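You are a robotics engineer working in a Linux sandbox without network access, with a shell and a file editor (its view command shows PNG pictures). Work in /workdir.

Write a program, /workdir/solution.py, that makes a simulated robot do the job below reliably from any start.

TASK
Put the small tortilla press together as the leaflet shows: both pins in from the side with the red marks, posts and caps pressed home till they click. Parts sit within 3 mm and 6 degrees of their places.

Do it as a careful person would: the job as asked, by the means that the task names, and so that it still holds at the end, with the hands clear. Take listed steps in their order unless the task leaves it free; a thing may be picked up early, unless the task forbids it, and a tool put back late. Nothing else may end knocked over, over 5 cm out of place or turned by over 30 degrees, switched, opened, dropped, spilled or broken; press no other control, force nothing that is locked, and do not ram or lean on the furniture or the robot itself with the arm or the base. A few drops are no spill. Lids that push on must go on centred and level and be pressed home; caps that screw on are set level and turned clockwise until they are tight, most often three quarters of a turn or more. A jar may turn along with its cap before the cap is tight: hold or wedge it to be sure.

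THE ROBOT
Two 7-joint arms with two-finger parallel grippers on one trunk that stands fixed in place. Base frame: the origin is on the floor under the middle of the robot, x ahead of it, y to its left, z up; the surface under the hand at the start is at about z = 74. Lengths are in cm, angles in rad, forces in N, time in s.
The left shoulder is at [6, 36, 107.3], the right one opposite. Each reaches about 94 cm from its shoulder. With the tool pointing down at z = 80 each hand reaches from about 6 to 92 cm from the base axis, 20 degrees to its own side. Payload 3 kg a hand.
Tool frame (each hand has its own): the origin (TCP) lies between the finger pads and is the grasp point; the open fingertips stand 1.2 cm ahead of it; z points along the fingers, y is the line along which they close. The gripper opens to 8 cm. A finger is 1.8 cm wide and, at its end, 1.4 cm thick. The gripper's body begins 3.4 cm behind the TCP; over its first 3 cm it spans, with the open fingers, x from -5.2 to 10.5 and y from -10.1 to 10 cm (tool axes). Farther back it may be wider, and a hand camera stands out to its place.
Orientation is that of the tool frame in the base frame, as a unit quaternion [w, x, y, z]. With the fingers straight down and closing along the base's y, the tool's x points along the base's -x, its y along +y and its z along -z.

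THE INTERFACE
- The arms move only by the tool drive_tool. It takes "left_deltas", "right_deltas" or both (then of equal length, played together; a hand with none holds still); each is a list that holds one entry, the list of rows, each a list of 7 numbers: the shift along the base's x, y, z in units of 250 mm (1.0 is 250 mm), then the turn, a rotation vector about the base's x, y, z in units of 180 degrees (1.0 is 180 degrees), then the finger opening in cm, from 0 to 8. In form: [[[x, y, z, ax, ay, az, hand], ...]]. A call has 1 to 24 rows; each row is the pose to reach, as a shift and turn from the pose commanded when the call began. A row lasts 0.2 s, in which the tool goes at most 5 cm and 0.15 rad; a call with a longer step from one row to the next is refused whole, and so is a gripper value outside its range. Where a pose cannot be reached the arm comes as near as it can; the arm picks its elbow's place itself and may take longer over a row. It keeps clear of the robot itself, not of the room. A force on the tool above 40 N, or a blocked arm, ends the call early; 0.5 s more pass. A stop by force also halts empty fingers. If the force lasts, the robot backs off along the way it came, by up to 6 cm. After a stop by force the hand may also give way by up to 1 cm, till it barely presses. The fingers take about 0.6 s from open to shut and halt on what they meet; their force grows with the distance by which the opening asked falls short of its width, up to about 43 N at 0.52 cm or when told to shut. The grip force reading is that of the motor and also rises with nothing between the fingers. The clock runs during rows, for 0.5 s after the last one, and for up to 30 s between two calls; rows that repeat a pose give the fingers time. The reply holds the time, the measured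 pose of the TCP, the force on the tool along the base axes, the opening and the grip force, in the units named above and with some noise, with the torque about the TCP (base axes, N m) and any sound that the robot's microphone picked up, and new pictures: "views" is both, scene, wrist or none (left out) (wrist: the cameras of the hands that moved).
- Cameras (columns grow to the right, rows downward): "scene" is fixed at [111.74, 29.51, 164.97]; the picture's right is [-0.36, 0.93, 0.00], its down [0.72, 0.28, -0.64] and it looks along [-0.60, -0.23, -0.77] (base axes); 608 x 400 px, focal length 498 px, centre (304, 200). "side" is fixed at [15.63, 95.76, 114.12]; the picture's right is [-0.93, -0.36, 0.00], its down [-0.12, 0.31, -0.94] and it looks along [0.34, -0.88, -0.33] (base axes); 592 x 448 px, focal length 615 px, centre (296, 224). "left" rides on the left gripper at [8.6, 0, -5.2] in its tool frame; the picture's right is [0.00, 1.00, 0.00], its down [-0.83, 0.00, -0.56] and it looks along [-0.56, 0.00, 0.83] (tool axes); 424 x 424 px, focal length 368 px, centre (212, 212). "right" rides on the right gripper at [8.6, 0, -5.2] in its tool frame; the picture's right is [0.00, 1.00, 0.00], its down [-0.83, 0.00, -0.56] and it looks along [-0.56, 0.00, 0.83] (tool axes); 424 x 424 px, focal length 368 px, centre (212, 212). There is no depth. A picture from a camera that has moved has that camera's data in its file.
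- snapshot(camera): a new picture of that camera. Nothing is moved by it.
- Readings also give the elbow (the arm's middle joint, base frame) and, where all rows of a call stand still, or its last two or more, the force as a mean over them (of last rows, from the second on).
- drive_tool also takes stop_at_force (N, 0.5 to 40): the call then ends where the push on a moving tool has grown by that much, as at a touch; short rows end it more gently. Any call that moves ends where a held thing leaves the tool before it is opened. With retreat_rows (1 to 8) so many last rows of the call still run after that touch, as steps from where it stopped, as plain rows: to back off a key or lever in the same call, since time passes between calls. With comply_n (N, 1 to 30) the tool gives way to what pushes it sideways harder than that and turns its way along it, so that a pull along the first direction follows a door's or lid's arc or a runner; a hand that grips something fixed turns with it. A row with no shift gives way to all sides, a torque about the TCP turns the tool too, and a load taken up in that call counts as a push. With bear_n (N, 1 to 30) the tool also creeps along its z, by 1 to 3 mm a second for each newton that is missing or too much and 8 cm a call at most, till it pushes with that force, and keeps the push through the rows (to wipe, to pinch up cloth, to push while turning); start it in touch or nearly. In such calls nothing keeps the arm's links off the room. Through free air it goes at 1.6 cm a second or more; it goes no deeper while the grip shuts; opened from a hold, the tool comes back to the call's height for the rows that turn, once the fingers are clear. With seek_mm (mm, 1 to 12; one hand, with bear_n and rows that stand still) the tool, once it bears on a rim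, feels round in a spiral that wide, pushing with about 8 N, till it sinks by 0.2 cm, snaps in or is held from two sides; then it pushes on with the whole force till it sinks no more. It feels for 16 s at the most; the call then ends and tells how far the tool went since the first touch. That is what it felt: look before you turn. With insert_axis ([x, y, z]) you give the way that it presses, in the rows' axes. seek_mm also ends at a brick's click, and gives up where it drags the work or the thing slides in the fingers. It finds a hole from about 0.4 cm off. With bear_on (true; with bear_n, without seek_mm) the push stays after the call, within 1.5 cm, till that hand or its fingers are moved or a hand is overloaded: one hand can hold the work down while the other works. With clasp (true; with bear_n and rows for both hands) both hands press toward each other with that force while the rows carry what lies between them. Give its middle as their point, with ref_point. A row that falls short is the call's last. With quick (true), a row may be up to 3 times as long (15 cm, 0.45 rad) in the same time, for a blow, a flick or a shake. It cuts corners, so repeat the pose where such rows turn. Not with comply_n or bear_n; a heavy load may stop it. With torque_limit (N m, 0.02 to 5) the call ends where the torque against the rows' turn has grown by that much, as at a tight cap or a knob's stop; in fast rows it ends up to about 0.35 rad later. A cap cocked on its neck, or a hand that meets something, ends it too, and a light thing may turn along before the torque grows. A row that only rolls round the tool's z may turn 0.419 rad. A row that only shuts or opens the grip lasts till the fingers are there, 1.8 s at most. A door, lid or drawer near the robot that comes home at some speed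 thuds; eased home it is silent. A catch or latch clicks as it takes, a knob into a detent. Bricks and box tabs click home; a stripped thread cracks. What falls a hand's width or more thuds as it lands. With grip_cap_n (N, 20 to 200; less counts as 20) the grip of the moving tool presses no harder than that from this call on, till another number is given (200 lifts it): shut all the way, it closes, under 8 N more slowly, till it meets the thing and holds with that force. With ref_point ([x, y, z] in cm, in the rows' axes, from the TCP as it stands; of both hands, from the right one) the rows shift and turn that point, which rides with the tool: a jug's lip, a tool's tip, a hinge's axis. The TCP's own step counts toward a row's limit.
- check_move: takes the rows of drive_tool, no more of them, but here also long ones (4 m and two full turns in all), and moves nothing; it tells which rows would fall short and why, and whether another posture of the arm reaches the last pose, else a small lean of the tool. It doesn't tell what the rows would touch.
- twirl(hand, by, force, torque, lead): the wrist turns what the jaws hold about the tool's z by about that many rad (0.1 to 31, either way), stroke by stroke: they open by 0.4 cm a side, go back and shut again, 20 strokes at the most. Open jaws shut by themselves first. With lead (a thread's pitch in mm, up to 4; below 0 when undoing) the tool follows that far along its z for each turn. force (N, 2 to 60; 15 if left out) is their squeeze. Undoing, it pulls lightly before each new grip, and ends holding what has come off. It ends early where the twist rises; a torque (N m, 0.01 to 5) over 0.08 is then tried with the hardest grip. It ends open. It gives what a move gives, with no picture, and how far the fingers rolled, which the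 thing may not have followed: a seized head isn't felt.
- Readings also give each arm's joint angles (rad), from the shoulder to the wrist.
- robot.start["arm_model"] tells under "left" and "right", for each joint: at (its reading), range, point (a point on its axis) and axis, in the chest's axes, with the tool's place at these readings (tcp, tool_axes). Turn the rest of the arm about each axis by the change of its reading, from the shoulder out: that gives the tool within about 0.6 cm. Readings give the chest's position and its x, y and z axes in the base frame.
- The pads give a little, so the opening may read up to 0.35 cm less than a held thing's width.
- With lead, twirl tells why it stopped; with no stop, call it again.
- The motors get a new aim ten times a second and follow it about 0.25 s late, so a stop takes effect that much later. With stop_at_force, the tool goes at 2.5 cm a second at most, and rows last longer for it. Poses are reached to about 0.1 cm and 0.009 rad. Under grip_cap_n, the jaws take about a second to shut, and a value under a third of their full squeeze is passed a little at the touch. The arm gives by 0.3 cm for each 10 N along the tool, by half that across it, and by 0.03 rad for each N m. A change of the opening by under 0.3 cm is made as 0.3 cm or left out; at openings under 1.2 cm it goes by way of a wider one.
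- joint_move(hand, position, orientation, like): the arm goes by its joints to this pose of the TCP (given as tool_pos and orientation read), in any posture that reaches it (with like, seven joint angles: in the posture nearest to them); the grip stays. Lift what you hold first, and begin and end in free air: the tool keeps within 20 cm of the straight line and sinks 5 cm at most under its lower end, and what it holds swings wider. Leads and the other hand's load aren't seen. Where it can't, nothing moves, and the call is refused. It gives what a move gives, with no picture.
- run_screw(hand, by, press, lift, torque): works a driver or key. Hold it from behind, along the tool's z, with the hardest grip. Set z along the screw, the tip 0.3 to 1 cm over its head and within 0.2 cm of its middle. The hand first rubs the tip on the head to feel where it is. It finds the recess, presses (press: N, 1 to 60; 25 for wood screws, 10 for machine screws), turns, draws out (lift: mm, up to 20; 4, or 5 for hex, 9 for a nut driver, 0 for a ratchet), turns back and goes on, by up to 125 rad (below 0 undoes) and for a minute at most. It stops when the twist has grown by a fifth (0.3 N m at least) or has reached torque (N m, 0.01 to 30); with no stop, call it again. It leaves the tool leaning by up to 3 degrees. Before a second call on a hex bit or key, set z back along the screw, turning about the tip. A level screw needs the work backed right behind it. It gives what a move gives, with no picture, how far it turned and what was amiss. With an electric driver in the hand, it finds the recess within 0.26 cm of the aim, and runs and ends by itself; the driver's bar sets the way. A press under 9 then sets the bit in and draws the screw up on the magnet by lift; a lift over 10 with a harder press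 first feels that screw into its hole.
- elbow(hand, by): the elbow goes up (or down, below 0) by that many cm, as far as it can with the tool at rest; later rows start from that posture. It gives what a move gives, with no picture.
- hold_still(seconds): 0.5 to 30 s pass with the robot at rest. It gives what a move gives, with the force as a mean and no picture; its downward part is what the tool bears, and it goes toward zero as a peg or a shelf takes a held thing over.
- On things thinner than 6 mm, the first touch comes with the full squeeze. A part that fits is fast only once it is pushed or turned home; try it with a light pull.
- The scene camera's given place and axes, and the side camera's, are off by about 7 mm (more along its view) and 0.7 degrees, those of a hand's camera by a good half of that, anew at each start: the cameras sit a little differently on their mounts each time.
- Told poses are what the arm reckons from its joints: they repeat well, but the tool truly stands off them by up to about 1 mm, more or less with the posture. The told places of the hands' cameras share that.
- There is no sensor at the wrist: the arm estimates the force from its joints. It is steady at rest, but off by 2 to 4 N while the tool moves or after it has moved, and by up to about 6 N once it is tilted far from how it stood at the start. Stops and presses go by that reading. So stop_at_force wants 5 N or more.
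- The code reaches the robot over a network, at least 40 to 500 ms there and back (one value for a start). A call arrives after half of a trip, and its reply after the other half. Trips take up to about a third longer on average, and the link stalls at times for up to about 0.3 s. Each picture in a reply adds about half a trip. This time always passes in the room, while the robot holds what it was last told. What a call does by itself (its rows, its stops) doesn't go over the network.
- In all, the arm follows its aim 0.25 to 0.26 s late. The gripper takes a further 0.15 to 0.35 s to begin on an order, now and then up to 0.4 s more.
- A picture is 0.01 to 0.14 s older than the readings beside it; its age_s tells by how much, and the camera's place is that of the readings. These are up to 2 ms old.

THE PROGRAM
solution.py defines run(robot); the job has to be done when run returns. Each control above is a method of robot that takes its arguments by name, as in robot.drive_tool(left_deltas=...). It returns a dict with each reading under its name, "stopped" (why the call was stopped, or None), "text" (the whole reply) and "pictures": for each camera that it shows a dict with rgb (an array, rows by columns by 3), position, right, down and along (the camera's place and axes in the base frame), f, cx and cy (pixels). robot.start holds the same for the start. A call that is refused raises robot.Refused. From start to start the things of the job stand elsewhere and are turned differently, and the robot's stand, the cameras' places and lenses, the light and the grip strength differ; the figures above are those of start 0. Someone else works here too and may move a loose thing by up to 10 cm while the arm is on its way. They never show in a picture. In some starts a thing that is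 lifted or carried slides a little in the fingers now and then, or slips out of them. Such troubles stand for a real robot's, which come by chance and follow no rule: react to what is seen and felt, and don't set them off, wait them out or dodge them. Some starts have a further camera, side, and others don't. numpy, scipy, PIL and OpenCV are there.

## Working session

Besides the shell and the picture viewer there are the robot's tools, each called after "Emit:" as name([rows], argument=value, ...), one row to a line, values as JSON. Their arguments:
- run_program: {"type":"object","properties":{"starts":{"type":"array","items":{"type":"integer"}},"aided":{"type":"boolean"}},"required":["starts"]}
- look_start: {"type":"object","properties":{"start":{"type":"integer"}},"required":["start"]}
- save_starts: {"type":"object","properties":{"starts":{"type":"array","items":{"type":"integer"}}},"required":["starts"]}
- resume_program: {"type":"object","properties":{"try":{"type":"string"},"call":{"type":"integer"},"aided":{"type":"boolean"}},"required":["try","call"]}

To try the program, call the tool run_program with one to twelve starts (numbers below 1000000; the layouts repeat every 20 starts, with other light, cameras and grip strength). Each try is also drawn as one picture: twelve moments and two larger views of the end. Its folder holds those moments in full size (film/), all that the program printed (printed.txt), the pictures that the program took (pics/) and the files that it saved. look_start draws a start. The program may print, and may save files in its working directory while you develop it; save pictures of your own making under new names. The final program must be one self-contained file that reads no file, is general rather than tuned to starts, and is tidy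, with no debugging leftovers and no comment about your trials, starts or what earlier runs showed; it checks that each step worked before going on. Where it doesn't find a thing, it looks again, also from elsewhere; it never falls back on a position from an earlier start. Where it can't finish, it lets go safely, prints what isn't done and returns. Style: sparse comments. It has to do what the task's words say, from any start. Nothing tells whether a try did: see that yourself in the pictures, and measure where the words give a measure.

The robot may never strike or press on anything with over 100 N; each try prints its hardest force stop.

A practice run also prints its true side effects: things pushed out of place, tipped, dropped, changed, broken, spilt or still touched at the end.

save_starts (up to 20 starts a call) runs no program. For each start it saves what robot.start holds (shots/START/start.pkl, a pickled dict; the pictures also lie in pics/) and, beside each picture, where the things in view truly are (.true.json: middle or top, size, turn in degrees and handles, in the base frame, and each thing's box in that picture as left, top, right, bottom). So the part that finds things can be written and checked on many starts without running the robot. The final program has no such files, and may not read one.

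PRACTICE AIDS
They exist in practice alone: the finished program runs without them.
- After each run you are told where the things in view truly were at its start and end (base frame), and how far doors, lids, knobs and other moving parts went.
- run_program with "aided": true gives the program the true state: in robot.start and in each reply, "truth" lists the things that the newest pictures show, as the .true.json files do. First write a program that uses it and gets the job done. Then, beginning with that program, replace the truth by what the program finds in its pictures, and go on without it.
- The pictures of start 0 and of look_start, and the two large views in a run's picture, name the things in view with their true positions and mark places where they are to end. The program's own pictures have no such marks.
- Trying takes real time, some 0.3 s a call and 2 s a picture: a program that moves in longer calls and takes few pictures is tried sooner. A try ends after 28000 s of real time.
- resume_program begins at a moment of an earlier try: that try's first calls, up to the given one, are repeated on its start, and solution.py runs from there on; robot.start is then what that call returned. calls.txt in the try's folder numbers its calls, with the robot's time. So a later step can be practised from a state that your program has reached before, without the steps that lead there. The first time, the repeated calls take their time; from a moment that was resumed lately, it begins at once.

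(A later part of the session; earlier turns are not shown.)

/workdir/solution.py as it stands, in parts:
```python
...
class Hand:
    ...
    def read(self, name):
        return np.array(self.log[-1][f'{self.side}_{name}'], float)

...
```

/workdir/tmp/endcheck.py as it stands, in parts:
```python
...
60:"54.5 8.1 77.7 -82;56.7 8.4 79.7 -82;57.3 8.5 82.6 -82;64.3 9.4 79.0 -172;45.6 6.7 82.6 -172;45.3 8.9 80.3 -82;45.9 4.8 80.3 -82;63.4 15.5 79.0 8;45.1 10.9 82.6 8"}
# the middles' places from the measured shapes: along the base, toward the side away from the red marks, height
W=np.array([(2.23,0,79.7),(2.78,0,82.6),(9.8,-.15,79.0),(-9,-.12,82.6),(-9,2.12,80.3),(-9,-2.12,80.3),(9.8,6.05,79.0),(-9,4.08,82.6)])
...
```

Emit:
run_program(starts=[71,72,73,74,75,76,77,78,79,80], aided=false)

```text
start 71: the program ran to its end; ended at 865 s after 459 calls; force stops 0; side effects: none; picture: runs/060_start71/film.png
truly, at the start (base frame, cm): press base middle [37.1, 0.6, 77.7], turned 85.0 degrees; press lid middle [47.0, 40.2, 76.9], turned 106.0 degrees; press lever middle [54.3, -19.1, 76.9], turned 1.0 degrees; long hinge pin middle [43.6, -24.3, 76.2], turned 178.0 degrees; short lever pin middle [36.5, -25.8, 76.2], turned 178.0 degrees; press post middle [31.9, 16.3, 79.2], turned -92.0 degrees; press post middle [31.0, -11.7, 79.2], turned -92.0 degrees; pin cap middle [45.1, 20.8, 76.4], turned -2.0 degrees; pin cap middle [38.1, 21.1, 76.4], turned -2.0 degrees; grey work board middle [42.4, 1.9, 75.1], turned -92.0 degrees; tortilla press leaflet middle [72.6, 0.6, 87.3], turned -89.0 degrees
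truly, at the end (base frame, cm): press base middle [37.9, 1.9, 77.7], turned -91.0 degrees; press lid middle [40.2, 1.8, 79.7], turned -91.0 degrees; press lever middle [40.7, 1.9, 82.6], turned -91.0 degrees; long hinge pin middle [47.7, 1.5, 79.0], turned 179.0 degrees; short lever pin middle [28.9, 1.9, 82.6], turned 179.0 degrees; press post middle [28.9, -0.1, 80.3], turned 89.0 degrees; press post middle [28.9, 4.1, 80.3], turned 89.0 degrees; pin cap middle [47.9, 7.7, 79.0], turned -1.0 degrees; pin cap middle [29.0, 6.1, 82.6], turned -1.0 degrees
The press is together.

start 72: the program ran to its end; ended at 1008 s after 456 calls; force stops 0; side effects: none; picture: runs/060_start72/film.png
truly, at the start (base frame, cm): press base middle [42.6, 13.0, 77.7], turned -90.0 degrees; press lid middle [54.2, 50.5, 76.9], turned -112.0 degrees; press lever middle [57.7, -8.9, 76.6], turned -177.0 degrees; long hinge pin middle [45.3, -13.1, 76.2], turned 180.0 degrees; short lever pin middle [38.3, -14.8, 76.2], turned 180.0 degrees; press post middle [32.5, 27.1, 79.2], turned -90.0 degrees; press post middle [32.4, -0.9, 79.2], turned -90.0 degrees; pin cap middle [45.6, 32.0, 76.4], turned 0.0 degrees; pin cap middle [38.6, 32.0, 76.4], turned 0.0 degrees; tortilla press leaflet middle [72.5, 15.2, 87.3], turned -89.0 degrees; grey work board middle [43.4, 13.0, 75.1], turned -90.0 degrees
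truly, at the end (base frame, cm): press base middle [40.7, 11.3, 77.7], turned -90.0 degrees; press lid middle [43.0, 11.3, 79.7], turned -90.0 degrees; press lever middle [43.6, 11.4, 82.6], turned -90.0 degrees; long hinge pin middle [50.6, 11.1, 79.0], turned 180.0 degrees; short lever pin middle [31.7, 11.2, 82.6], turned 180.0 degrees; press post middle [31.8, 13.5, 80.3], turned -90.0 degrees; press post middle [31.7, 9.3, 80.3], turned -90.0 degrees; pin cap middle [50.6, 17.3, 79.0], turned 0.0 degrees; pin cap middle [31.7, 15.4, 82.6], turned 0.0 degrees
The press is together.

start 73: the program ran to its end; ended at 896 s after 450 calls; force stops 0; side effects: none; picture: runs/060_start73/film.png
truly, at the start (base frame, cm): press base middle [41.7, 1.2, 77.7], turned -89.0 degrees; press lid middle [39.4, 37.6, 76.9], turned 178.0 degrees; press lever middle [53.9, -25.1, 76.9], turned -179.0 degrees; long hinge pin middle [44.9, -24.9, 76.2], turned -179.0 degrees; short lever pin middle [37.9, -26.7, 76.2], turned -179.0 degrees; press post middle [31.3, 15.0, 79.2], turned -89.0 degrees; press post middle [31.7, -13.0, 79.2], turned -89.0 degrees; pin cap middle [44.3, 20.2, 76.4], turned 1.0 degrees; pin cap middle [37.3, 20.1, 76.4], turned 1.0 degrees; grey work board middle [42.5, 1.2, 75.1], turned -89.0 degrees; tortilla press leaflet middle [72.7, -1.2, 87.3], turned -89.0 degrees
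truly, at the end (base frame, cm): press base middle [41.7, 1.2, 77.7], turned -89.0 degrees; press lid middle [44.0, 1.2, 79.7], turned -89.0 degrees; press lever middle [44.5, 1.2, 82.6], turned -90.0 degrees; long hinge pin middle [51.5, 1.2, 79.0], turned -179.0 degrees; short lever pin middle [32.8, 0.9, 82.6], turned -179.0 degrees; press post middle [32.7, 3.1, 80.3], turned -89.0 degrees; press post middle [32.8, -1.1, 80.3], turned -89.0 degrees; pin cap middle [51.4, 7.4, 79.0], turned 1.0 degrees; pin cap middle [32.7, 5.1, 82.6], turned 1.0 degrees
The press is together.

start 74: the program ran to its end; ended at 858 s after 470 calls; force stops 0; side effects: none; picture: runs/060_start74/film.png
truly, at the start (base frame, cm): press base middle [46.7, 7.2, 77.7], turned -92.0 degrees; press lid middle [62.1, 39.8, 76.9], turned -79.0 degrees; press lever middle [54.1, -21.3, 76.3], turned -179.0 degrees; long hinge pin middle [48.7, -19.0, 76.2], turned 178.0 degrees; short lever pin middle [41.7, -20.5, 76.2], turned 178.0 degrees; press post middle [36.9, 21.5, 79.2], turned -92.0 degrees; press post middle [36.1, -6.5, 79.2], turned -92.0 degrees; pin cap middle [50.1, 26.1, 76.4], turned -2.0 degrees; pin cap middle [43.1, 26.3, 76.4], turned -2.0 degrees; grey work board middle [47.5, 7.2, 75.1], turned -92.0 degrees; tortilla press leaflet middle [77.2, 6.2, 87.3], turned -90.0 degrees
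truly, at the end (base frame, cm): press base middle [46.6, 7.3, 77.7], turned -83.0 degrees; press lid middle [48.8, 7.6, 79.7], turned -83.0 degrees; press lever middle [49.4, 7.7, 82.6], turned -83.0 degrees; long hinge pin middle [56.3, 8.3, 79.0], turned -173.0 degrees; short lever pin middle [37.6, 6.1, 82.6], turned -173.0 degrees; press post middle [37.4, 8.3, 80.3], turned -83.0 degrees; press post middle [37.9, 4.1, 80.3], turned -83.0 degrees; pin cap middle [55.6, 14.5, 79.0], turned 7.0 degrees; pin cap middle [37.1, 10.2, 82.6], turned 7.0 degrees
The press is together.

start 75: the program ran to its end; ended at 884 s after 437 calls; force stops 0; side effects: none; picture: runs/060_start75/film.png
truly, at the start (base frame, cm): press base middle [45.4, 9.7, 77.7], turned -95.0 degrees; press lid middle [61.6, 49.4, 76.9], turned -180.0 degrees; press lever middle [64.6, -16.1, 76.9], turned 180.0 degrees; long hinge pin middle [55.5, -15.8, 76.2], turned 180.0 degrees; short lever pin middle [48.5, -17.5, 76.2], turned -180.0 degrees; press post middle [42.6, 24.4, 79.2], turned -90.0 degrees; press post middle [42.6, -3.6, 79.2], turned -90.0 degrees; pin cap middle [55.7, 29.4, 76.4], turned 0.0 degrees; pin cap middle [48.7, 29.4, 76.4], turned 0.0 degrees; grey work board middle [53.6, 10.4, 75.1], turned -90.0 degrees; tortilla press leaflet middle [82.1, 9.2, 87.3], turned -88.0 degrees
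truly, at the end (base frame, cm): press base middle [45.4, 9.8, 77.7], turned -94.0 degrees; press lid middle [47.7, 9.7, 79.7], turned -94.0 degrees; press lever middle [48.2, 9.7, 82.6], turned -94.0 degrees; long hinge pin middle [55.1, 8.9, 79.0], turned 176.0 degrees; short lever pin middle [36.5, 10.3, 82.6], turned 176.0 degrees; press post middle [36.6, 12.5, 80.3], turned -94.0 degrees; press post middle [36.3, 8.4, 80.3], turned -94.0 degrees; pin cap middle [55.6, 15.1, 79.0], turned -4.0 degrees; pin cap middle [36.8, 14.5, 82.6], turned -4.0 degrees
The press is together.

start 76: the program ran to its end; ended at 959 s after 484 calls; force stops 0; side effects: none; picture: runs/060_start76/film.png
truly, at the start (base frame, cm): press base middle [46.5, 7.4, 77.7], turned -90.0 degrees; press lid middle [46.0, 47.0, 76.9], turned 12.0 degrees; press lever middle [57.9, -19.7, 76.9], turned 8.0 degrees; long hinge pin middle [49.4, -18.7, 76.2], turned -180.0 degrees; short lever pin middle [42.4, -20.5, 76.2], turned -180.0 degrees; press post middle [36.2, 21.3, 79.2], turned -90.0 degrees; press post middle [36.3, -6.7, 79.2], turned -90.0 degrees; pin cap middle [49.2, 26.4, 76.4], turned 0.0 degrees; pin cap middle [42.2, 26.4, 76.4], turned 0.0 degrees; tortilla press leaflet middle [76.5, 20.6, 87.3], turned -87.0 degrees; grey work board middle [47.3, 7.4, 75.1], turned -90.0 degrees
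truly, at the end (base frame, cm): press base middle [42.7, 7.0, 77.7], turned -97.0 degrees; press lid middle [44.9, 6.7, 79.7], turned -97.0 degrees; press lever middle [45.4, 6.6, 82.6], turned -98.0 degrees; long hinge pin middle [52.4, 5.7, 79.0], turned 173.0 degrees; short lever pin middle [33.7, 8.0, 82.6], turned -7.0 degrees; press post middle [34.0, 10.2, 80.3], turned -97.0 degrees; press post middle [33.5, 6.0, 80.3], turned -97.0 degrees; pin cap middle [53.1, 11.9, 79.0], turned -7.0 degrees; pin cap middle [34.2, 12.2, 82.6], turned -7.0 degrees
The press is together.

start 77: the program ran to its end; ended at 961 s after 492 calls; force stops 0; side effects: none; picture: runs/060_start77/film.png
truly, at the start (base frame, cm): press base middle [41.8, 12.2, 77.7], turned -90.0 degrees; press lid middle [46.1, 51.5, 76.9], turned -38.0 degrees; press lever middle [54.2, -17.9, 76.9], turned 160.0 degrees; long hinge pin middle [44.5, -14.0, 76.2], turned 180.0 degrees; short lever pin middle [37.5, -15.7, 76.2], turned 180.0 degrees; press post middle [31.6, 26.2, 79.2], turned -90.0 degrees; press post middle [31.6, -1.8, 79.2], turned -90.0 degrees; pin cap middle [44.7, 31.2, 76.4], turned 0.0 degrees; pin cap middle [37.7, 31.2, 76.4], turned 0.0 degrees; tortilla press leaflet middle [71.6, 14.4, 87.3], turned -90.0 degrees; grey work board middle [42.6, 12.2, 75.1], turned -90.0 degrees
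truly, at the end (base frame, cm): press base middle [40.0, 10.5, 77.7], turned -91.0 degrees; press lid middle [42.2, 10.5, 79.7], turned -91.0 degrees; press lever middle [42.8, 10.5, 82.6], turned -91.0 degrees; long hinge pin middle [49.8, 10.2, 79.0], turned 179.0 degrees; short lever pin middle [31.0, 10.5, 82.6], turned 179.0 degrees; press post middle [31.0, 12.7, 80.3], turned -91.0 degrees; press post middle [31.0, 8.5, 80.3], turned -91.0 degrees; pin cap middle [49.9, 16.4, 79.0], turned -1.0 degrees; pin cap middle [31.1, 14.7, 82.6], turned -1.0 degrees
Trouble: the long pin slipped out of the right hand.
The press is together.

start 78: the program ran to its end; ended at 878 s after 485 calls; force stops 0; side effects: none; picture: runs/060_start78/film.png
truly, at the start (base frame, cm): press base middle [47.0, 4.0, 77.7], turned -89.0 degrees; press lid middle [52.0, 41.9, 76.9], turned -13.0 degrees; press lever middle [60.4, -19.6, 76.9], turned -173.0 degrees; long hinge pin middle [50.3, -22.1, 76.2], turned -179.0 degrees; short lever pin middle [43.4, -23.9, 76.2], turned -179.0 degrees; press post middle [36.5, 17.8, 79.2], turned -89.0 degrees; press post middle [37.1, -10.2, 79.2], turned -89.0 degrees; pin cap middle [49.4, 23.1, 76.4], turned 1.0 degrees; pin cap middle [42.4, 22.9, 76.4], turned 1.0 degrees; tortilla press leaflet middle [77.5, 15.1, 87.3], turned -90.0 degrees; grey work board middle [47.8, 4.0, 75.1], turned -89.0 degrees
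truly, at the end (base frame, cm): press base middle [47.0, 4.0, 77.7], turned -89.0 degrees; press lid middle [49.2, 4.1, 79.7], turned -89.0 degrees; press lever middle [49.8, 4.1, 82.6], turned -89.0 degrees; long hinge pin middle [56.8, 4.1, 79.0], turned -179.0 degrees; short lever pin middle [38.1, 3.7, 82.6], turned -179.0 degrees; press post middle [38.0, 5.9, 80.3], turned -89.0 degrees; press post middle [38.1, 1.7, 80.3], turned -89.0 degrees; pin cap middle [56.7, 10.3, 79.0], turned 1.0 degrees; pin cap middle [38.0, 7.9, 82.6], turned -179.0 degrees
Trouble: the short pin's cap slipped out of the left hand.
The press is together.

start 79: the program ran to its end; ended at 1232 s after 607 calls; force stops 0; side effects: none; picture: runs/060_start79/film.png
truly, at the start (base frame, cm): press base middle [45.6, 15.3, 77.7], turned -88.0 degrees; press lid middle [43.3, 44.7, 76.9], turned 14.0 degrees; press lever middle [46.7, -23.3, 76.3], turned 178.0 degrees; long hinge pin middle [43.1, -15.5, 76.2], turned 178.0 degrees; short lever pin middle [36.0, -17.0, 76.2], turned 178.0 degrees; press post middle [31.5, 25.0, 79.2], turned -92.0 degrees; press post middle [30.6, -2.9, 79.2], turned -92.0 degrees; pin cap middle [44.8, 29.6, 76.4], turned -2.0 degrees; pin cap middle [37.8, 29.8, 76.4], turned -2.0 degrees; tortilla press leaflet middle [71.8, 15.7, 87.3], turned -89.0 degrees; grey work board middle [42.0, 10.7, 75.1], turned -92.0 degrees
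truly, at the end (base frame, cm): press base middle [40.4, 11.2, 77.7], turned -90.0 degrees; press lid middle [42.6, 11.2, 79.7], turned -90.0 degrees; press lever middle [43.1, 11.1, 82.6], turned -91.0 degrees; long hinge pin middle [50.2, 11.0, 79.0], turned -1.0 degrees; short lever pin middle [31.3, 11.2, 82.6], turned 179.0 degrees; press post middle [31.4, 13.4, 80.3], turned -91.0 degrees; press post middle [31.3, 9.2, 80.3], turned -90.0 degrees; pin cap middle [50.3, 17.2, 79.0], turned -1.0 degrees; pin cap middle [31.4, 15.4, 82.6], turned -1.0 degrees
Trouble: the long pin slipped out of the right hand.
Trouble: the long pin slipped out of the right hand.
Trouble: the short pin is blocked.
The press is together.

start 80: the program ran to its end; ended at 963 s after 525 calls; force stops 0; side effects: none; picture: runs/060_start80/film.png
truly, at the start (base frame, cm): press base middle [56.8, 6.2, 77.7], turned -88.0 degrees; press lid middle [59.5, 43.2, 76.9], turned 111.0 degrees; press lever middle [64.7, -28.3, 76.8], turned 171.0 degrees; long hinge pin middle [57.9, -22.3, 76.2], turned 179.0 degrees; short lever pin middle [50.9, -23.9, 76.2], turned 179.0 degrees; press post middle [45.5, 18.1, 79.2], turned -91.0 degrees; press post middle [45.1, -9.9, 79.2], turned -91.0 degrees; pin cap middle [58.7, 22.9, 76.4], turned -1.0 degrees; pin cap middle [51.7, 23.0, 76.4], turned -1.0 degrees; tortilla press leaflet middle [87.0, 6.0, 87.3], turned -92.0 degrees; grey work board middle [56.3, 3.9, 75.1], turned -91.0 degrees
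truly, at the end (base frame, cm): press base middle [56.9, 6.4, 77.7], turned -87.0 degrees; press lid middle [59.2, 6.4, 79.7], turned -87.0 degrees; press lever middle [59.7, 6.6, 82.6], turned -88.0 degrees; long hinge pin middle [66.7, 6.7, 79.0], turned -177.0 degrees; short lever pin middle [47.9, 5.9, 82.6], turned -177.0 degrees; press post middle [47.8, 8.1, 80.3], turned -87.0 degrees; press post middle [48.0, 3.9, 80.3], turned -88.0 degrees; pin cap middle [66.4, 12.9, 79.0], turned 3.0 degrees; pin cap middle [47.8, 10.1, 82.6], turned 2.0 degrees
Trouble: the long pin is blocked.
The press is together.
```

```bash
cd /workdir && cmp solution.py old/final_060.py && echo same && python3 - <<'E'
s=open('tmp/endcheck.py').read()
i=s.index('E={');k=s.index('# the middles')
new='''E={
71:"37.9 1.9 77.7 -91;40.2 1.8 79.7 -91;40.7 1.9 82.6 -91;47.7 1.5 79.0 179;28.9 1.9 82.6 179;28.9 4.1 80.3 89;28.9 -0.1 80.3 89;47.9 7.7 79.0 -1;29.0 6.1 82.6 -1",
72:"40.7 11.3 77.7 -90;43.0 11.3 79.7 -90;43.6 11.4 82.6 -90;50.6 11.1 79.0 180;31.7 11.2 82.6 180;31.8 13.5 80.3 -90;31.7 9.3 80.3 -90;50.6 17.3 79.0 0;31.7 15.4 82.6 0",
73:"41.7 1.2 77.7 -89;44.0 1.2 79.7 -89;44.5 1.2 82.6 -90;51.5 1.2 79.0 -179;32.8 0.9 82.6 -179;32.7 3.1 80.3 -89;32.8 -1.1 80.3 -89;51.4 7.4 79.0 1;32.7 5.1 82.6 1",
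74:"46.6 7.3 77.7 -83;48.8 7.6 79.7 -83;49.4 7.7 82.6 -83;56.3 8.3 79.0 -173;37.6 6.1 82.6 -173;37.4 8.3 80.3 -83;37.9 4.1 80.3 -83;55.6 14.5 79.0 7;37.1 10.2 82.6 7",
75:"45.4 9.8 77.7 -94;47.7 9.7 79.7 -94;48.2 9.7 82.6 -94;55.1 8.9 79.0 176;36.5 10.3 82.6 176;36.6 12.5 80.3 -94;36.3 8.4 80.3 -94;55.6 15.1 79.0 -4;36.8 14.5 82.6 -4",
76:"42.7 7.0 77.7 -97;44.9 6.7 79.7 -97;45.4 6.6 82.6 -98;52.4 5.7 79.0 173;33.7 8.0 82.6 -7;34.0 10.2 80.3 -97;33.5 6.0 80.3 -97;53.1 11.9 79.0 -7;34.2 12.2 82.6 -7",
77:"40.0 10.5 77.7 -91;42.2 10.5 79.7 -91;42.8 10.5 82.6 -91;49.8 10.2 79.0 179;31.0 10.5 82.6 179;31.0 12.7 80.3 -91;31.0 8.5 80.3 -91;49.9 16.4 79.0 -1;31.1 14.7 82.6 -1",
78:"47.0 4.0 77.7 -89;49.2 4.1 79.7 -89;49.8 4.1 82.6 -89;56.8 4.1 79.0 -179;38.1 3.7 82.6 -179;38.0 5.9 80.3 -89;38.1 1.7 80.3 -89;56.7 10.3 79.0 1;38.0 7.9 82.6 -179",
79:"40.4 11.2 77.7 -90;42.6 11.2 79.7 -90;43.1 11.1 82.6 -91;50.2 11.0 79.0 -1;31.3 11.2 82.6 179;31.4 13.4 80.3 -91;31.3 9.2 80.3 -90;50.3 17.2 79.0 -1;31.4 15.4 82.6 -1",
80:"56.9 6.4 77.7 -87;59.2 6.4 79.7 -87;59.7 6.6 82.6 -88;66.7 6.7 79.0 -177;47.9 5.9 82.6 -177;47.8 8.1 80.3 -87;48.0 3.9 80.3 -88;66.4 12.9 79.0 3;47.8 10.1 82.6 2"}
'''
open('tmp/endcheck.py','w').write(s[:i]+new+s[k:])
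E
python3 tmp/endcheck.py; for s in 71 72 73 74 75 76 77 78 79 80; do echo "$s: $(ls runs/060_start$s | tr '\n' ' ') pics $(ls runs/060_start$s/pics | grep -c png)"; done; head -5 runs/060_start79/calls.txt; ls runs/060_start79/pics | tail -8; ls runs/060_start79/film
```

```text
same
71 mm off: [0.9 0.5 0.8 0.4 0.9 0.5 1.2 0.5] worst cap | turn off max 0.0
72 mm off: [0.7 1.6 1.1 0.2 1.3 1.2 1.1 0.2] worst lever | turn off max 0.0
73 mm off: [0.8 0.5 0.2 1.  0.7 0.7 0.2 0.7] worst shortpin | turn off max 1.0
74 mm off: [0.3 0.7 0.6 0.8 0.1 0.3 0.1 0.9] worst cap | turn off max 0.0
75 mm off: [0.9 1.  0.9 0.9 0.5 0.9 0.5 0.9] worst lever | turn off max 0.0
76 mm off: [0.3 0.9 0.4 0.6 0.3 0.1 1.1 0.8] worst cap | turn off max 1.0
77 mm off: [0.5 0.5 0.2 0.4 0.9 0.5 0.2 0.5] worst post | turn off max 0.0
78 mm off: [0.7 0.6 0.8 1.  0.7 0.7 0.8 0.7] worst shortpin | turn off max 0.0
79 mm off: [0.3 1.3 0.5 1.6 0.8 1.6 1.1 1.2] worst post | turn off max 1.0
80 mm off: [1.4 0.6 0.6 0.9 0.5 0.9 0.6 1.4] worst cap | turn off max 1.0
71: calls.txt film film.png pics printed.txt solution.py  pics 76
72: calls.txt film film.png pics printed.txt solution.py  pics 77
73: calls.txt film film.png pics printed.txt solution.py  pics 72
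74: calls.txt film film.png pics printed.txt solution.py  pics 77
75: calls.txt film film.png pics printed.txt solution.py  pics 72
76: calls.txt film film.png pics printed.txt solution.py  pics 82
77: calls.txt film film.png pics printed.txt solution.py  pics 82
78: calls.txt film film.png pics printed.txt solution.py  pics 80
79: calls.txt film film.png pics printed.txt solution.py  pics 92
80: calls.txt film film.png pics printed.txt solution.py  pics 77
1 0.2 s check_move
2 2.5 s drive_tool
3 3.5 s drive_tool
4 4.0 s check_move
5 6.0 s drive_tool
632_left.json
632_left.png
637_left.json
637_left.png
648_left.json
648_left.png
652_left.json
652_left.png
00_0s.png
01_40s.png
02_100s.png
03_143s.png
04_205s.png
05_292s.png
06_404s.png
07_562s.png
08_773s.png
09_906s.png
10_1060s.png
11_1232s.png
```

```bash
cd /workdir && python3 - <<'E'
from PIL import Image, ImageDraw
import glob
S=range(71,81)
W=Image.new('RGB',(5*400,2*400))
for k,s in enumerate(S):
    f=sorted(glob.glob(f'runs/060_start{s}/pics/*.png'))
    # a late picture of the whole press
    im=Image.open(f[-1]).convert('RGB').resize((400,400))
    ImageDraw.Draw(im).text((4,4),f'{s} {f[-1].split("/")[-1]}',fill='yellow')
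    W.paste(im,((k%5)*400,(k//5)*400))
W.save('tmp/ends60.png')
W=Image.new('RGB',(4*424,3*424))
for r,s in enumerate((76,78,79)):
    f=sorted(glob.glob(f'runs/060_start{s}/pics/*.png'))[-4:]
    for c,p in enumerate(f):
        im=Image.open(p).convert('RGB');ImageDraw.Draw(im).text((4,4),f'{s} {p.split("/")[-1]}',fill='yellow');W.paste(im,(c*424,r*424))
W.save('tmp/ends60b.png')
E
```

```text
(no output)
```

View /workdir/tmp/ends60.png

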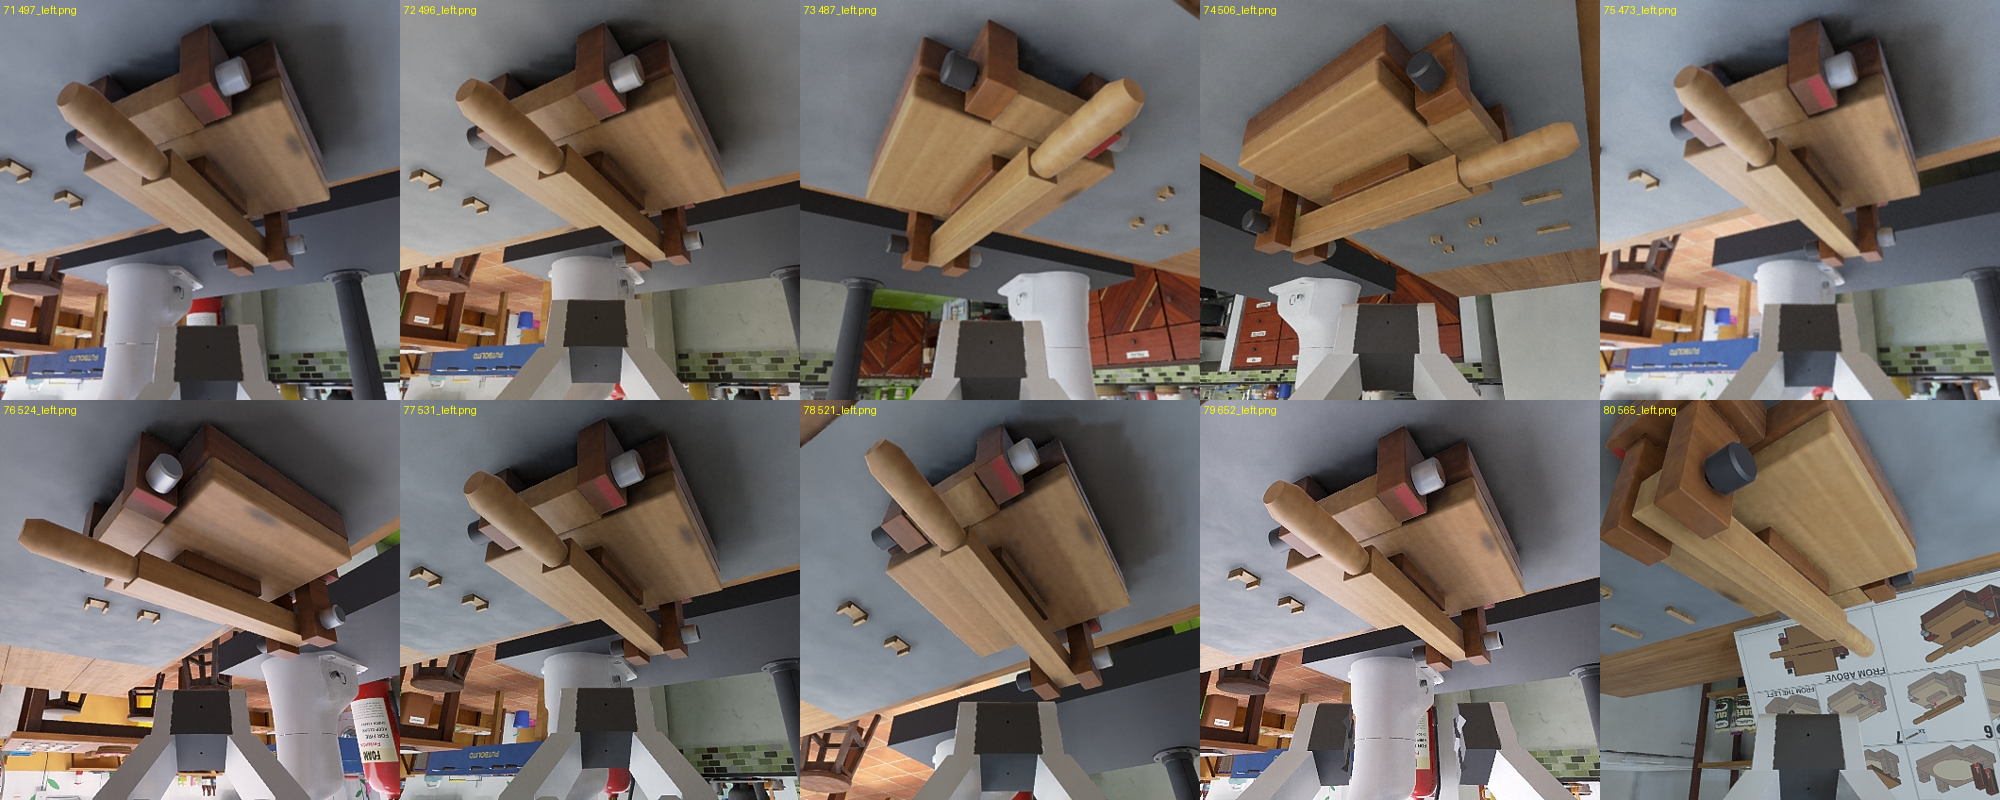

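View /workdir/tmp/ends60b.png

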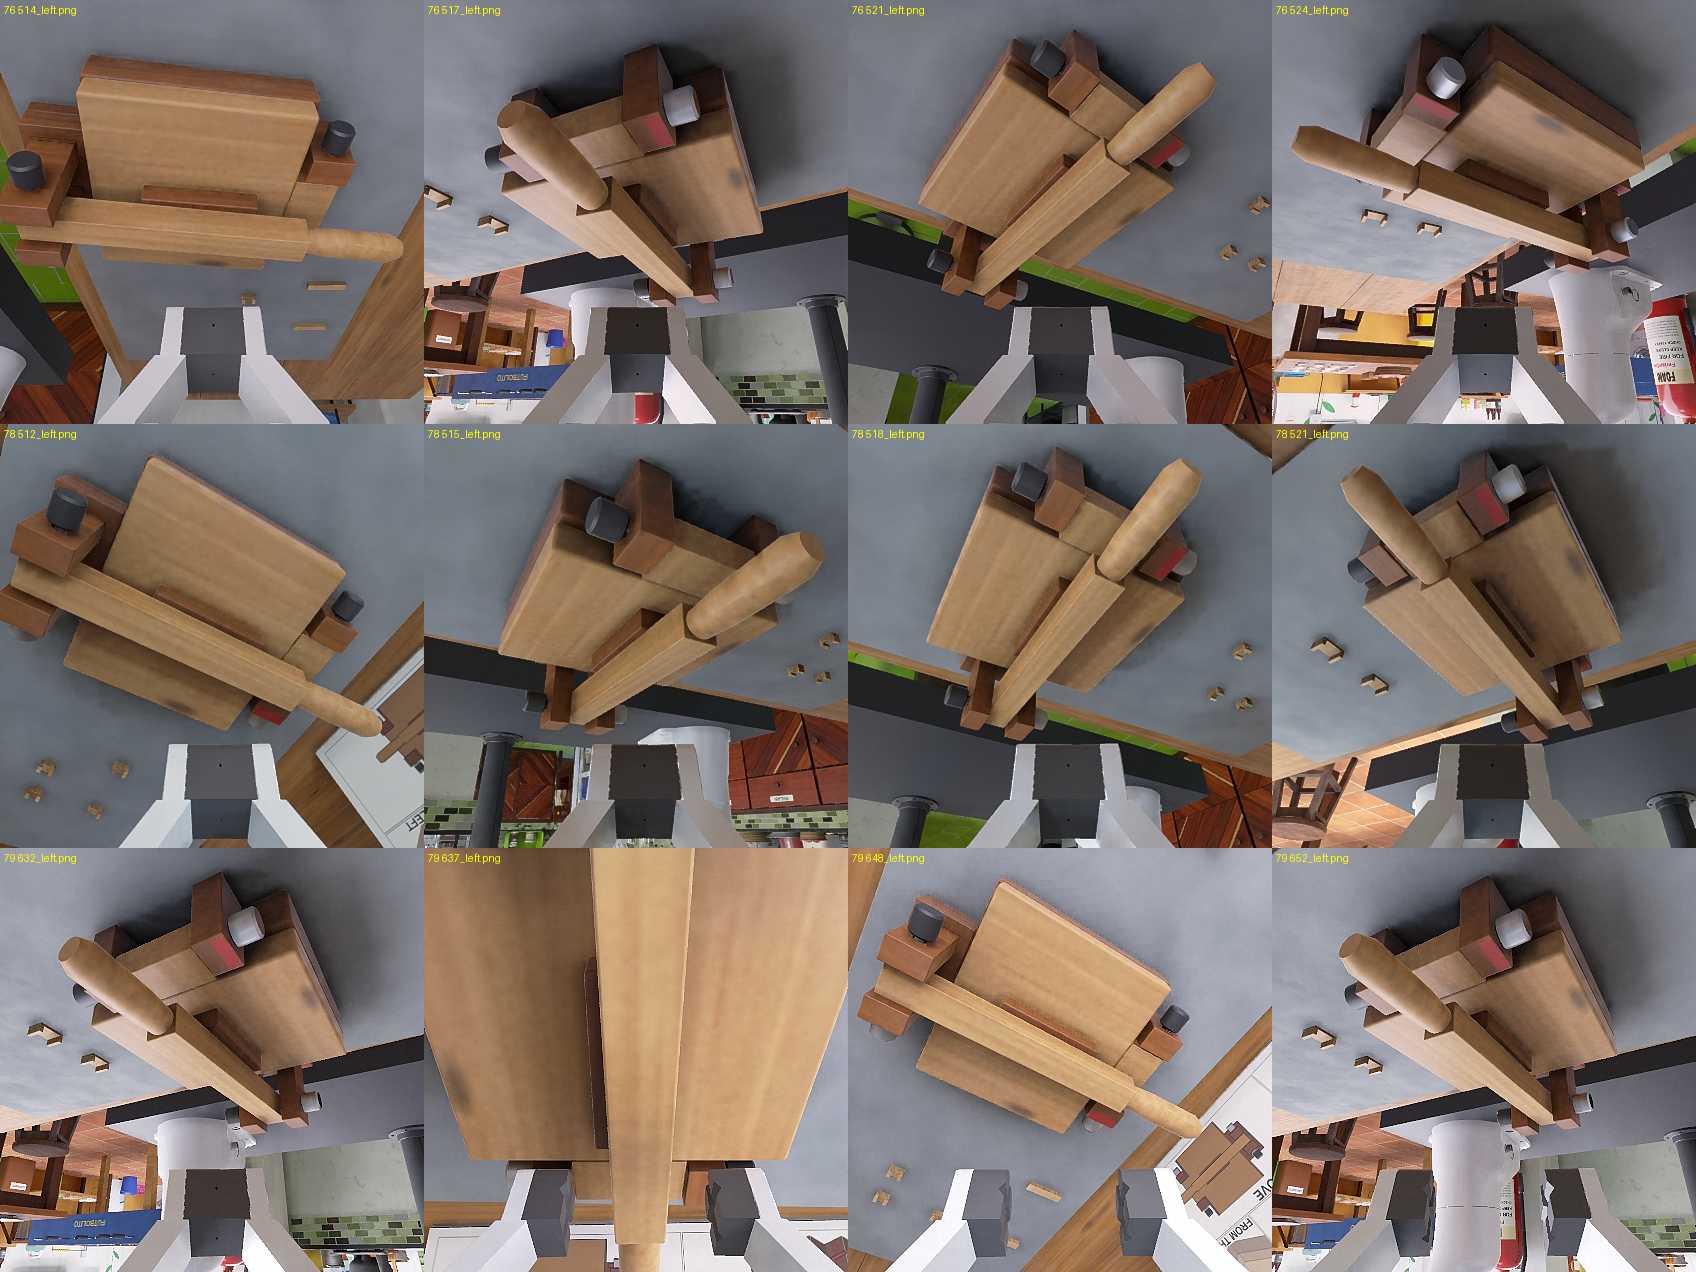

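Emit:
run_program(starts=[81,82,83,84,85,86,87,88,89,90], aided=false)

```text
start 81: the program ran to its end; ended at 949 s after 485 calls; force stops 0; side effects: none; picture: runs/061_start81/film.png
truly, at the start (base frame, cm): press base middle [47.0, 14.7, 77.7], turned -89.0 degrees; press lid middle [51.1, 51.8, 76.9], turned -3.0 degrees; press lever middle [59.6, -18.3, 76.7], turned -163.0 degrees; long hinge pin middle [50.4, -11.4, 76.2], turned -179.0 degrees; short lever pin middle [43.5, -13.3, 76.2], turned -179.0 degrees; press post middle [36.4, 28.4, 79.2], turned -89.0 degrees; press post middle [37.2, 0.4, 79.2], turned -89.0 degrees; pin cap middle [49.4, 33.7, 76.4], turned 1.0 degrees; pin cap middle [42.4, 33.6, 76.4], turned 1.0 degrees; tortilla press leaflet middle [77.3, 16.5, 87.3], turned -89.0 degrees; grey work board middle [47.8, 14.7, 75.1], turned -89.0 degrees
truly, at the end (base frame, cm): press base middle [45.0, 14.5, 77.7], turned -79.0 degrees; press lid middle [47.3, 14.9, 79.7], turned -79.0 degrees; press lever middle [47.8, 15.1, 82.6], turned -79.0 degrees; long hinge pin middle [54.7, 16.2, 79.0], turned -169.0 degrees; short lever pin middle [36.2, 12.7, 82.6], turned -169.0 degrees; press post middle [35.8, 14.9, 80.3], turned -79.0 degrees; press post middle [36.6, 10.8, 80.3], turned -79.0 degrees; pin cap middle [53.5, 22.4, 78.9], turned 11.0 degrees; pin cap middle [35.4, 16.8, 82.6], turned 11.0 degrees
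Trouble: the lever slipped out of the right hand.
The press is together.

start 82: the program ran to its end; ended at 1043 s after 543 calls; force stops 0; side effects: none; picture: runs/061_start82/film.png
truly, at the start (base frame, cm): press base middle [59.0, 6.3, 77.7], turned 99.0 degrees; press lid middle [61.0, 45.0, 76.9], turned -138.0 degrees; press lever middle [67.0, -20.2, 76.9], turned 180.0 degrees; long hinge pin middle [58.0, -19.8, 76.2], turned -180.0 degrees; short lever pin middle [51.0, -21.5, 76.2], turned -180.0 degrees; press post middle [45.0, 20.3, 79.2], turned -90.0 degrees; press post middle [45.0, -7.7, 79.2], turned -90.0 degrees; pin cap middle [58.1, 25.3, 76.4], turned 0.0 degrees; pin cap middle [51.1, 25.3, 76.4], turned 0.0 degrees; grey work board middle [56.0, 6.3, 75.1], turned -90.0 degrees; tortilla press leaflet middle [86.6, 19.2, 87.3], turned -90.0 degrees
truly, at the end (base frame, cm): press base middle [50.1, 6.6, 77.7], turned -90.0 degrees; press lid middle [52.4, 6.5, 79.7], turned -91.0 degrees; press lever middle [52.9, 6.6, 82.6], turned -91.0 degrees; long hinge pin middle [59.9, 6.3, 79.0], turned 179.0 degrees; short lever pin middle [41.1, 6.5, 82.6], turned 180.0 degrees; press post middle [41.1, 4.5, 80.3], turned 90.0 degrees; press post middle [41.2, 8.7, 80.3], turned 89.0 degrees; pin cap middle [60.0, 12.5, 79.0], turned -1.0 degrees; pin cap middle [41.1, 10.7, 82.6], turned 0.0 degrees
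Trouble: the lid cannot be brought to its place as it is held.
Trouble: the lid cannot be brought to its place as it is held.
The press is together.

start 83: the program ran to its end; ended at 956 s after 497 calls; force stops 0; side effects: none; picture: runs/061_start83/film.png
truly, at the start (base frame, cm): press base middle [49.0, 8.9, 77.7], turned 92.0 degrees; press lid middle [45.1, 42.3, 76.9], turned -77.0 degrees; press lever middle [63.6, -15.9, 76.9], turned -14.0 degrees; long hinge pin middle [54.6, -15.8, 76.2], turned -179.0 degrees; short lever pin middle [47.7, -17.7, 76.2], turned -179.0 degrees; press post middle [40.8, 24.0, 79.2], turned -89.0 degrees; press post middle [41.4, -4.0, 79.2], turned -89.0 degrees; pin cap middle [53.7, 29.3, 76.4], turned 1.0 degrees; pin cap middle [46.7, 29.1, 76.4], turned 1.0 degrees; tortilla press leaflet middle [81.6, 15.5, 87.3], turned -92.0 degrees; grey work board middle [52.1, 10.3, 75.1], turned -89.0 degrees
truly, at the end (base frame, cm): press base middle [47.1, 8.4, 77.7], turned -89.0 degrees; press lid middle [49.3, 8.6, 79.7], turned -89.0 degrees; press lever middle [49.9, 8.5, 82.6], turned -89.0 degrees; long hinge pin middle [56.8, 8.5, 79.0], turned -179.0 degrees; short lever pin middle [38.1, 8.1, 82.6], turned -179.0 degrees; press post middle [38.1, 6.2, 80.3], turned 92.0 degrees; press post middle [38.0, 10.4, 80.3], turned 91.0 degrees; pin cap middle [56.7, 14.7, 79.0], turned 1.0 degrees; pin cap middle [38.0, 12.3, 82.6], turned 1.0 degrees
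The press is together.

start 84: the program ran to its end; ended at 1111 s after 574 calls; force stops 0; side effects: none; picture: runs/061_start84/film.png
truly, at the start (base frame, cm): press base middle [57.0, 3.4, 77.7], turned -91.0 degrees; press lid middle [61.7, 38.5, 76.9], turned 131.0 degrees; press lever middle [71.1, -22.1, 76.8], turned 172.0 degrees; long hinge pin middle [59.4, -22.8, 76.2], turned 179.0 degrees; short lever pin middle [52.3, -24.4, 76.2], turned 179.0 degrees; press post middle [47.0, 17.5, 79.2], turned -91.0 degrees; press post middle [46.6, -10.5, 79.2], turned -91.0 degrees; pin cap middle [60.1, 22.3, 76.4], turned -1.0 degrees; pin cap middle [53.1, 22.4, 76.4], turned -1.0 degrees; grey work board middle [57.8, 3.4, 75.1], turned -91.0 degrees; tortilla press leaflet middle [86.1, 8.9, 87.3], turned -90.0 degrees
truly, at the end (base frame, cm): press base middle [52.8, 5.7, 77.7], turned -83.0 degrees; press lid middle [55.0, 6.1, 79.7], turned -82.0 degrees; press lever middle [55.7, 6.1, 82.6], turned -82.0 degrees; long hinge pin middle [62.5, 6.8, 79.0], turned -173.0 degrees; short lever pin middle [43.9, 4.5, 82.6], turned -173.0 degrees; press post middle [43.6, 6.7, 80.3], turned -83.0 degrees; press post middle [44.2, 2.5, 80.3], turned -83.0 degrees; pin cap middle [61.7, 13.0, 79.0], turned 7.0 degrees; pin cap middle [43.4, 8.6, 82.6], turned 7.0 degrees
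Trouble: the lever slipped out of the right hand.
Trouble: the short pin slipped out of the right hand.
Trouble: the left hand has no clear way.
The press is together.

start 85: the program ran to its end; ended at 1431 s after 682 calls; force stops 0; side effects: none; picture: runs/061_start85/film.png
truly, at the start (base frame, cm): press base middle [46.8, 2.6, 77.7], turned -89.0 degrees; press lid middle [52.5, 36.8, 76.9], turned 135.0 degrees; press lever middle [35.7, -28.3, 76.3], turned 177.0 degrees; long hinge pin middle [49.9, -23.5, 76.2], turned -179.0 degrees; short lever pin middle [42.9, -25.3, 76.2], turned -179.0 degrees; press post middle [36.5, 16.5, 79.2], turned -89.0 degrees; press post middle [36.8, -11.5, 79.2], turned -89.0 degrees; pin cap middle [49.5, 21.7, 76.4], turned 1.0 degrees; pin cap middle [42.5, 21.6, 76.4], turned 1.0 degrees; tortilla press leaflet middle [77.0, -0.5, 87.3], turned -88.0 degrees; grey work board middle [47.6, 2.7, 75.1], turned -89.0 degrees
truly, at the end (base frame, cm): press base middle [43.0, 2.7, 77.7], turned -90.0 degrees; press lid middle [45.2, 2.7, 79.7], turned -90.0 degrees; press lever middle [45.8, 2.8, 82.6], turned -90.0 degrees; long hinge pin middle [52.8, 2.6, 79.0], turned -180.0 degrees; short lever pin middle [33.9, 2.6, 82.6], turned -180.0 degrees; press post middle [34.0, 4.8, 80.3], turned -90.0 degrees; press post middle [34.0, 0.6, 80.3], turned -89.0 degrees; pin cap middle [52.8, 8.8, 79.0], turned 0.0 degrees; pin cap middle [33.9, 6.8, 82.6], turned 0.0 degrees
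Trouble: the short pin's cap does not go onto its pin.
Trouble: the short pin's cap does not go onto its pin.
The press is together.

start 86: the program ran to its end; ended at 928 s after 483 calls; force stops 0; side effects: none; picture: runs/061_start86/film.png
truly, at the start (base frame, cm): press base middle [46.6, 13.8, 77.7], turned -92.0 degrees; press lid middle [55.3, 50.9, 76.9], turned 74.0 degrees; press lever middle [57.6, -13.0, 76.9], turned 178.0 degrees; long hinge pin middle [48.5, -12.4, 76.2], turned 178.0 degrees; short lever pin middle [41.5, -13.9, 76.2], turned 178.0 degrees; press post middle [36.8, 28.1, 79.2], turned -92.0 degrees; press post middle [36.0, 0.1, 79.2], turned -92.0 degrees; pin cap middle [50.0, 32.7, 76.4], turned -2.0 degrees; pin cap middle [43.0, 32.9, 76.4], turned -2.0 degrees; tortilla press leaflet middle [77.9, 10.1, 87.3], turned -90.0 degrees; grey work board middle [47.4, 13.8, 75.1], turned -92.0 degrees
truly, at the end (base frame, cm): press base middle [46.5, 14.0, 77.7], turned -92.0 degrees; press lid middle [48.8, 13.9, 79.7], turned -93.0 degrees; press lever middle [49.4, 13.7, 82.6], turned -93.0 degrees; long hinge pin middle [56.4, 13.4, 79.0], turned 177.0 degrees; short lever pin middle [37.6, 14.2, 82.6], turned 178.0 degrees; press post middle [37.6, 16.5, 80.3], turned -92.0 degrees; press post middle [37.5, 12.3, 80.3], turned -92.0 degrees; pin cap middle [56.6, 19.6, 79.0], turned -3.0 degrees; pin cap middle [37.8, 18.4, 82.6], turned -2.0 degrees
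Trouble: the short pin is blocked.
The press is together.

start 87: the program ran to its end; ended at 948 s after 490 calls; force stops 0; side effects: none; picture: runs/061_start87/film.png
truly, at the start (base frame, cm): press base middle [42.6, 17.1, 77.7], turned 94.0 degrees; press lid middle [52.4, 55.2, 76.9], turned 124.0 degrees; press lever middle [37.6, -19.1, 76.3], turned 100.0 degrees; long hinge pin middle [45.4, -5.7, 76.2], turned -179.0 degrees; short lever pin middle [38.5, -7.6, 76.2], turned -179.0 degrees; press post middle [31.6, 34.1, 79.2], turned -89.0 degrees; press post middle [32.2, 6.1, 79.2], turned -89.0 degrees; pin cap middle [44.6, 39.4, 76.4], turned 1.0 degrees; pin cap middle [37.6, 39.2, 76.4], turned 1.0 degrees; grey work board middle [42.9, 20.4, 75.1], turned -89.0 degrees; tortilla press leaflet middle [72.9, 15.9, 87.3], turned -90.0 degrees
truly, at the end (base frame, cm): press base middle [41.3, 12.7, 77.7], turned -89.0 degrees; press lid middle [43.6, 12.7, 79.7], turned -89.0 degrees; press lever middle [44.1, 12.7, 82.6], turned -90.0 degrees; long hinge pin middle [51.1, 12.7, 79.0], turned -179.0 degrees; short lever pin middle [32.3, 12.5, 82.6], turned -179.0 degrees; press post middle [32.3, 14.7, 80.3], turned 90.0 degrees; press post middle [32.3, 10.5, 80.3], turned 90.0 degrees; pin cap middle [51.1, 18.9, 79.0], turned 1.0 degrees; pin cap middle [32.3, 16.7, 82.6], turned 0.0 degrees
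Trouble: the long pin's cap cannot be brought to its place as it is held.
The press is together.

start 88: the program ran to its end; ended at 1012 s after 484 calls; force stops 0; side effects: none; picture: runs/061_start88/film.png
truly, at the start (base frame, cm): press base middle [55.6, 15.0, 77.7], turned -90.0 degrees; press lid middle [65.0, 45.7, 76.9], turned -5.0 degrees; press lever middle [67.2, -11.6, 76.9], turned 180.0 degrees; long hinge pin middle [58.1, -11.1, 76.2], turned 180.0 degrees; short lever pin middle [51.1, -12.8, 76.2], turned 180.0 degrees; press post middle [45.5, 29.1, 79.2], turned -90.0 degrees; press post middle [45.3, 1.1, 79.2], turned -90.0 degrees; pin cap middle [58.6, 34.0, 76.4], turned -1.0 degrees; pin cap middle [51.7, 34.1, 76.4], turned -1.0 degrees; grey work board middle [56.4, 15.0, 75.1], turned -90.0 degrees
truly, at the end (base frame, cm): press base middle [50.7, 15.3, 77.7], turned -90.0 degrees; press lid middle [53.0, 15.3, 79.7], turned -90.0 degrees; press lever middle [53.5, 15.3, 82.6], turned -90.0 degrees; long hinge pin middle [60.6, 15.2, 79.0], turned -180.0 degrees; short lever pin middle [41.7, 15.1, 82.6], turned 1.0 degrees; press post middle [41.7, 17.3, 80.3], turned -90.0 degrees; press post middle [41.7, 13.1, 80.3], turned -89.0 degrees; pin cap middle [60.5, 21.4, 79.0], turned 0.0 degrees; pin cap middle [41.7, 19.3, 82.6], turned 1.0 degrees
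The press is together.

start 89: the program ran to its end; ended at 820 s after 445 calls; force stops 0; side effects: none; picture: runs/061_start89/film.png
truly, at the start (base frame, cm): press base middle [55.6, 12.3, 77.7], turned -90.0 degrees; press lid middle [56.5, 45.6, 76.9], turned -89.0 degrees; press lever middle [70.6, -2.2, 76.6], turned 6.0 degrees; long hinge pin middle [58.4, -13.8, 76.2], turned -180.0 degrees; short lever pin middle [51.4, -15.5, 76.2], turned -180.0 degrees; press post middle [45.3, 26.3, 79.2], turned -90.0 degrees; press post middle [45.4, -1.7, 79.2], turned -90.0 degrees; pin cap middle [58.4, 31.3, 76.4], turned 0.0 degrees; pin cap middle [51.4, 31.3, 76.4], turned 0.0 degrees; grey work board middle [56.4, 12.3, 75.1], turned -90.0 degrees; tortilla press leaflet middle [86.5, 9.2, 87.3], turned -91.0 degrees
truly, at the end (base frame, cm): press base middle [55.6, 12.4, 77.7], turned -90.0 degrees; press lid middle [57.9, 12.4, 79.7], turned -90.0 degrees; press lever middle [58.4, 12.3, 82.6], turned -91.0 degrees; long hinge pin middle [65.4, 12.2, 79.0], turned 180.0 degrees; short lever pin middle [46.6, 12.3, 82.6], turned 180.0 degrees; press post middle [46.6, 14.6, 80.3], turned -90.0 degrees; press post middle [46.5, 10.4, 80.3], turned -90.0 degrees; pin cap middle [65.4, 18.4, 79.0], turned 0.0 degrees; pin cap middle [46.6, 16.5, 82.6], turned 0.0 degrees
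The press is together.

start 90: the program ran to its end; ended at 872 s after 443 calls; force stops 0; side effects: none; picture: runs/061_start90/film.png
truly, at the start (base frame, cm): press base middle [48.4, 16.0, 77.7], turned -101.0 degrees; press lid middle [63.9, 51.9, 76.9], turned 158.0 degrees; press lever middle [67.8, 0.8, 76.7], turned -19.0 degrees; long hinge pin middle [57.8, -11.6, 76.2], turned 180.0 degrees; short lever pin middle [50.8, -13.3, 76.2], turned 180.0 degrees; press post middle [44.9, 28.6, 79.2], turned -90.0 degrees; press post middle [44.8, 0.6, 79.2], turned -90.0 degrees; pin cap middle [58.0, 33.6, 76.4], turned 0.0 degrees; pin cap middle [51.0, 33.6, 76.4], turned 0.0 degrees; grey work board middle [55.9, 14.6, 75.1], turned -90.0 degrees; tortilla press leaflet middle [86.4, 22.6, 87.3], turned -89.0 degrees
truly, at the end (base frame, cm): press base middle [48.4, 16.2, 77.7], turned -101.0 degrees; press lid middle [50.6, 15.7, 79.7], turned -101.0 degrees; press lever middle [51.2, 15.6, 82.6], turned -101.0 degrees; long hinge pin middle [58.0, 14.2, 79.0], turned 169.0 degrees; short lever pin middle [39.6, 17.8, 82.6], turned 169.0 degrees; press post middle [40.0, 20.0, 80.3], turned -101.0 degrees; press post middle [39.2, 15.8, 80.3], turned -101.0 degrees; pin cap middle [59.2, 20.3, 79.0], turned -11.0 degrees; pin cap middle [40.4, 21.9, 82.6], turned -11.0 degrees
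The press is together.
```

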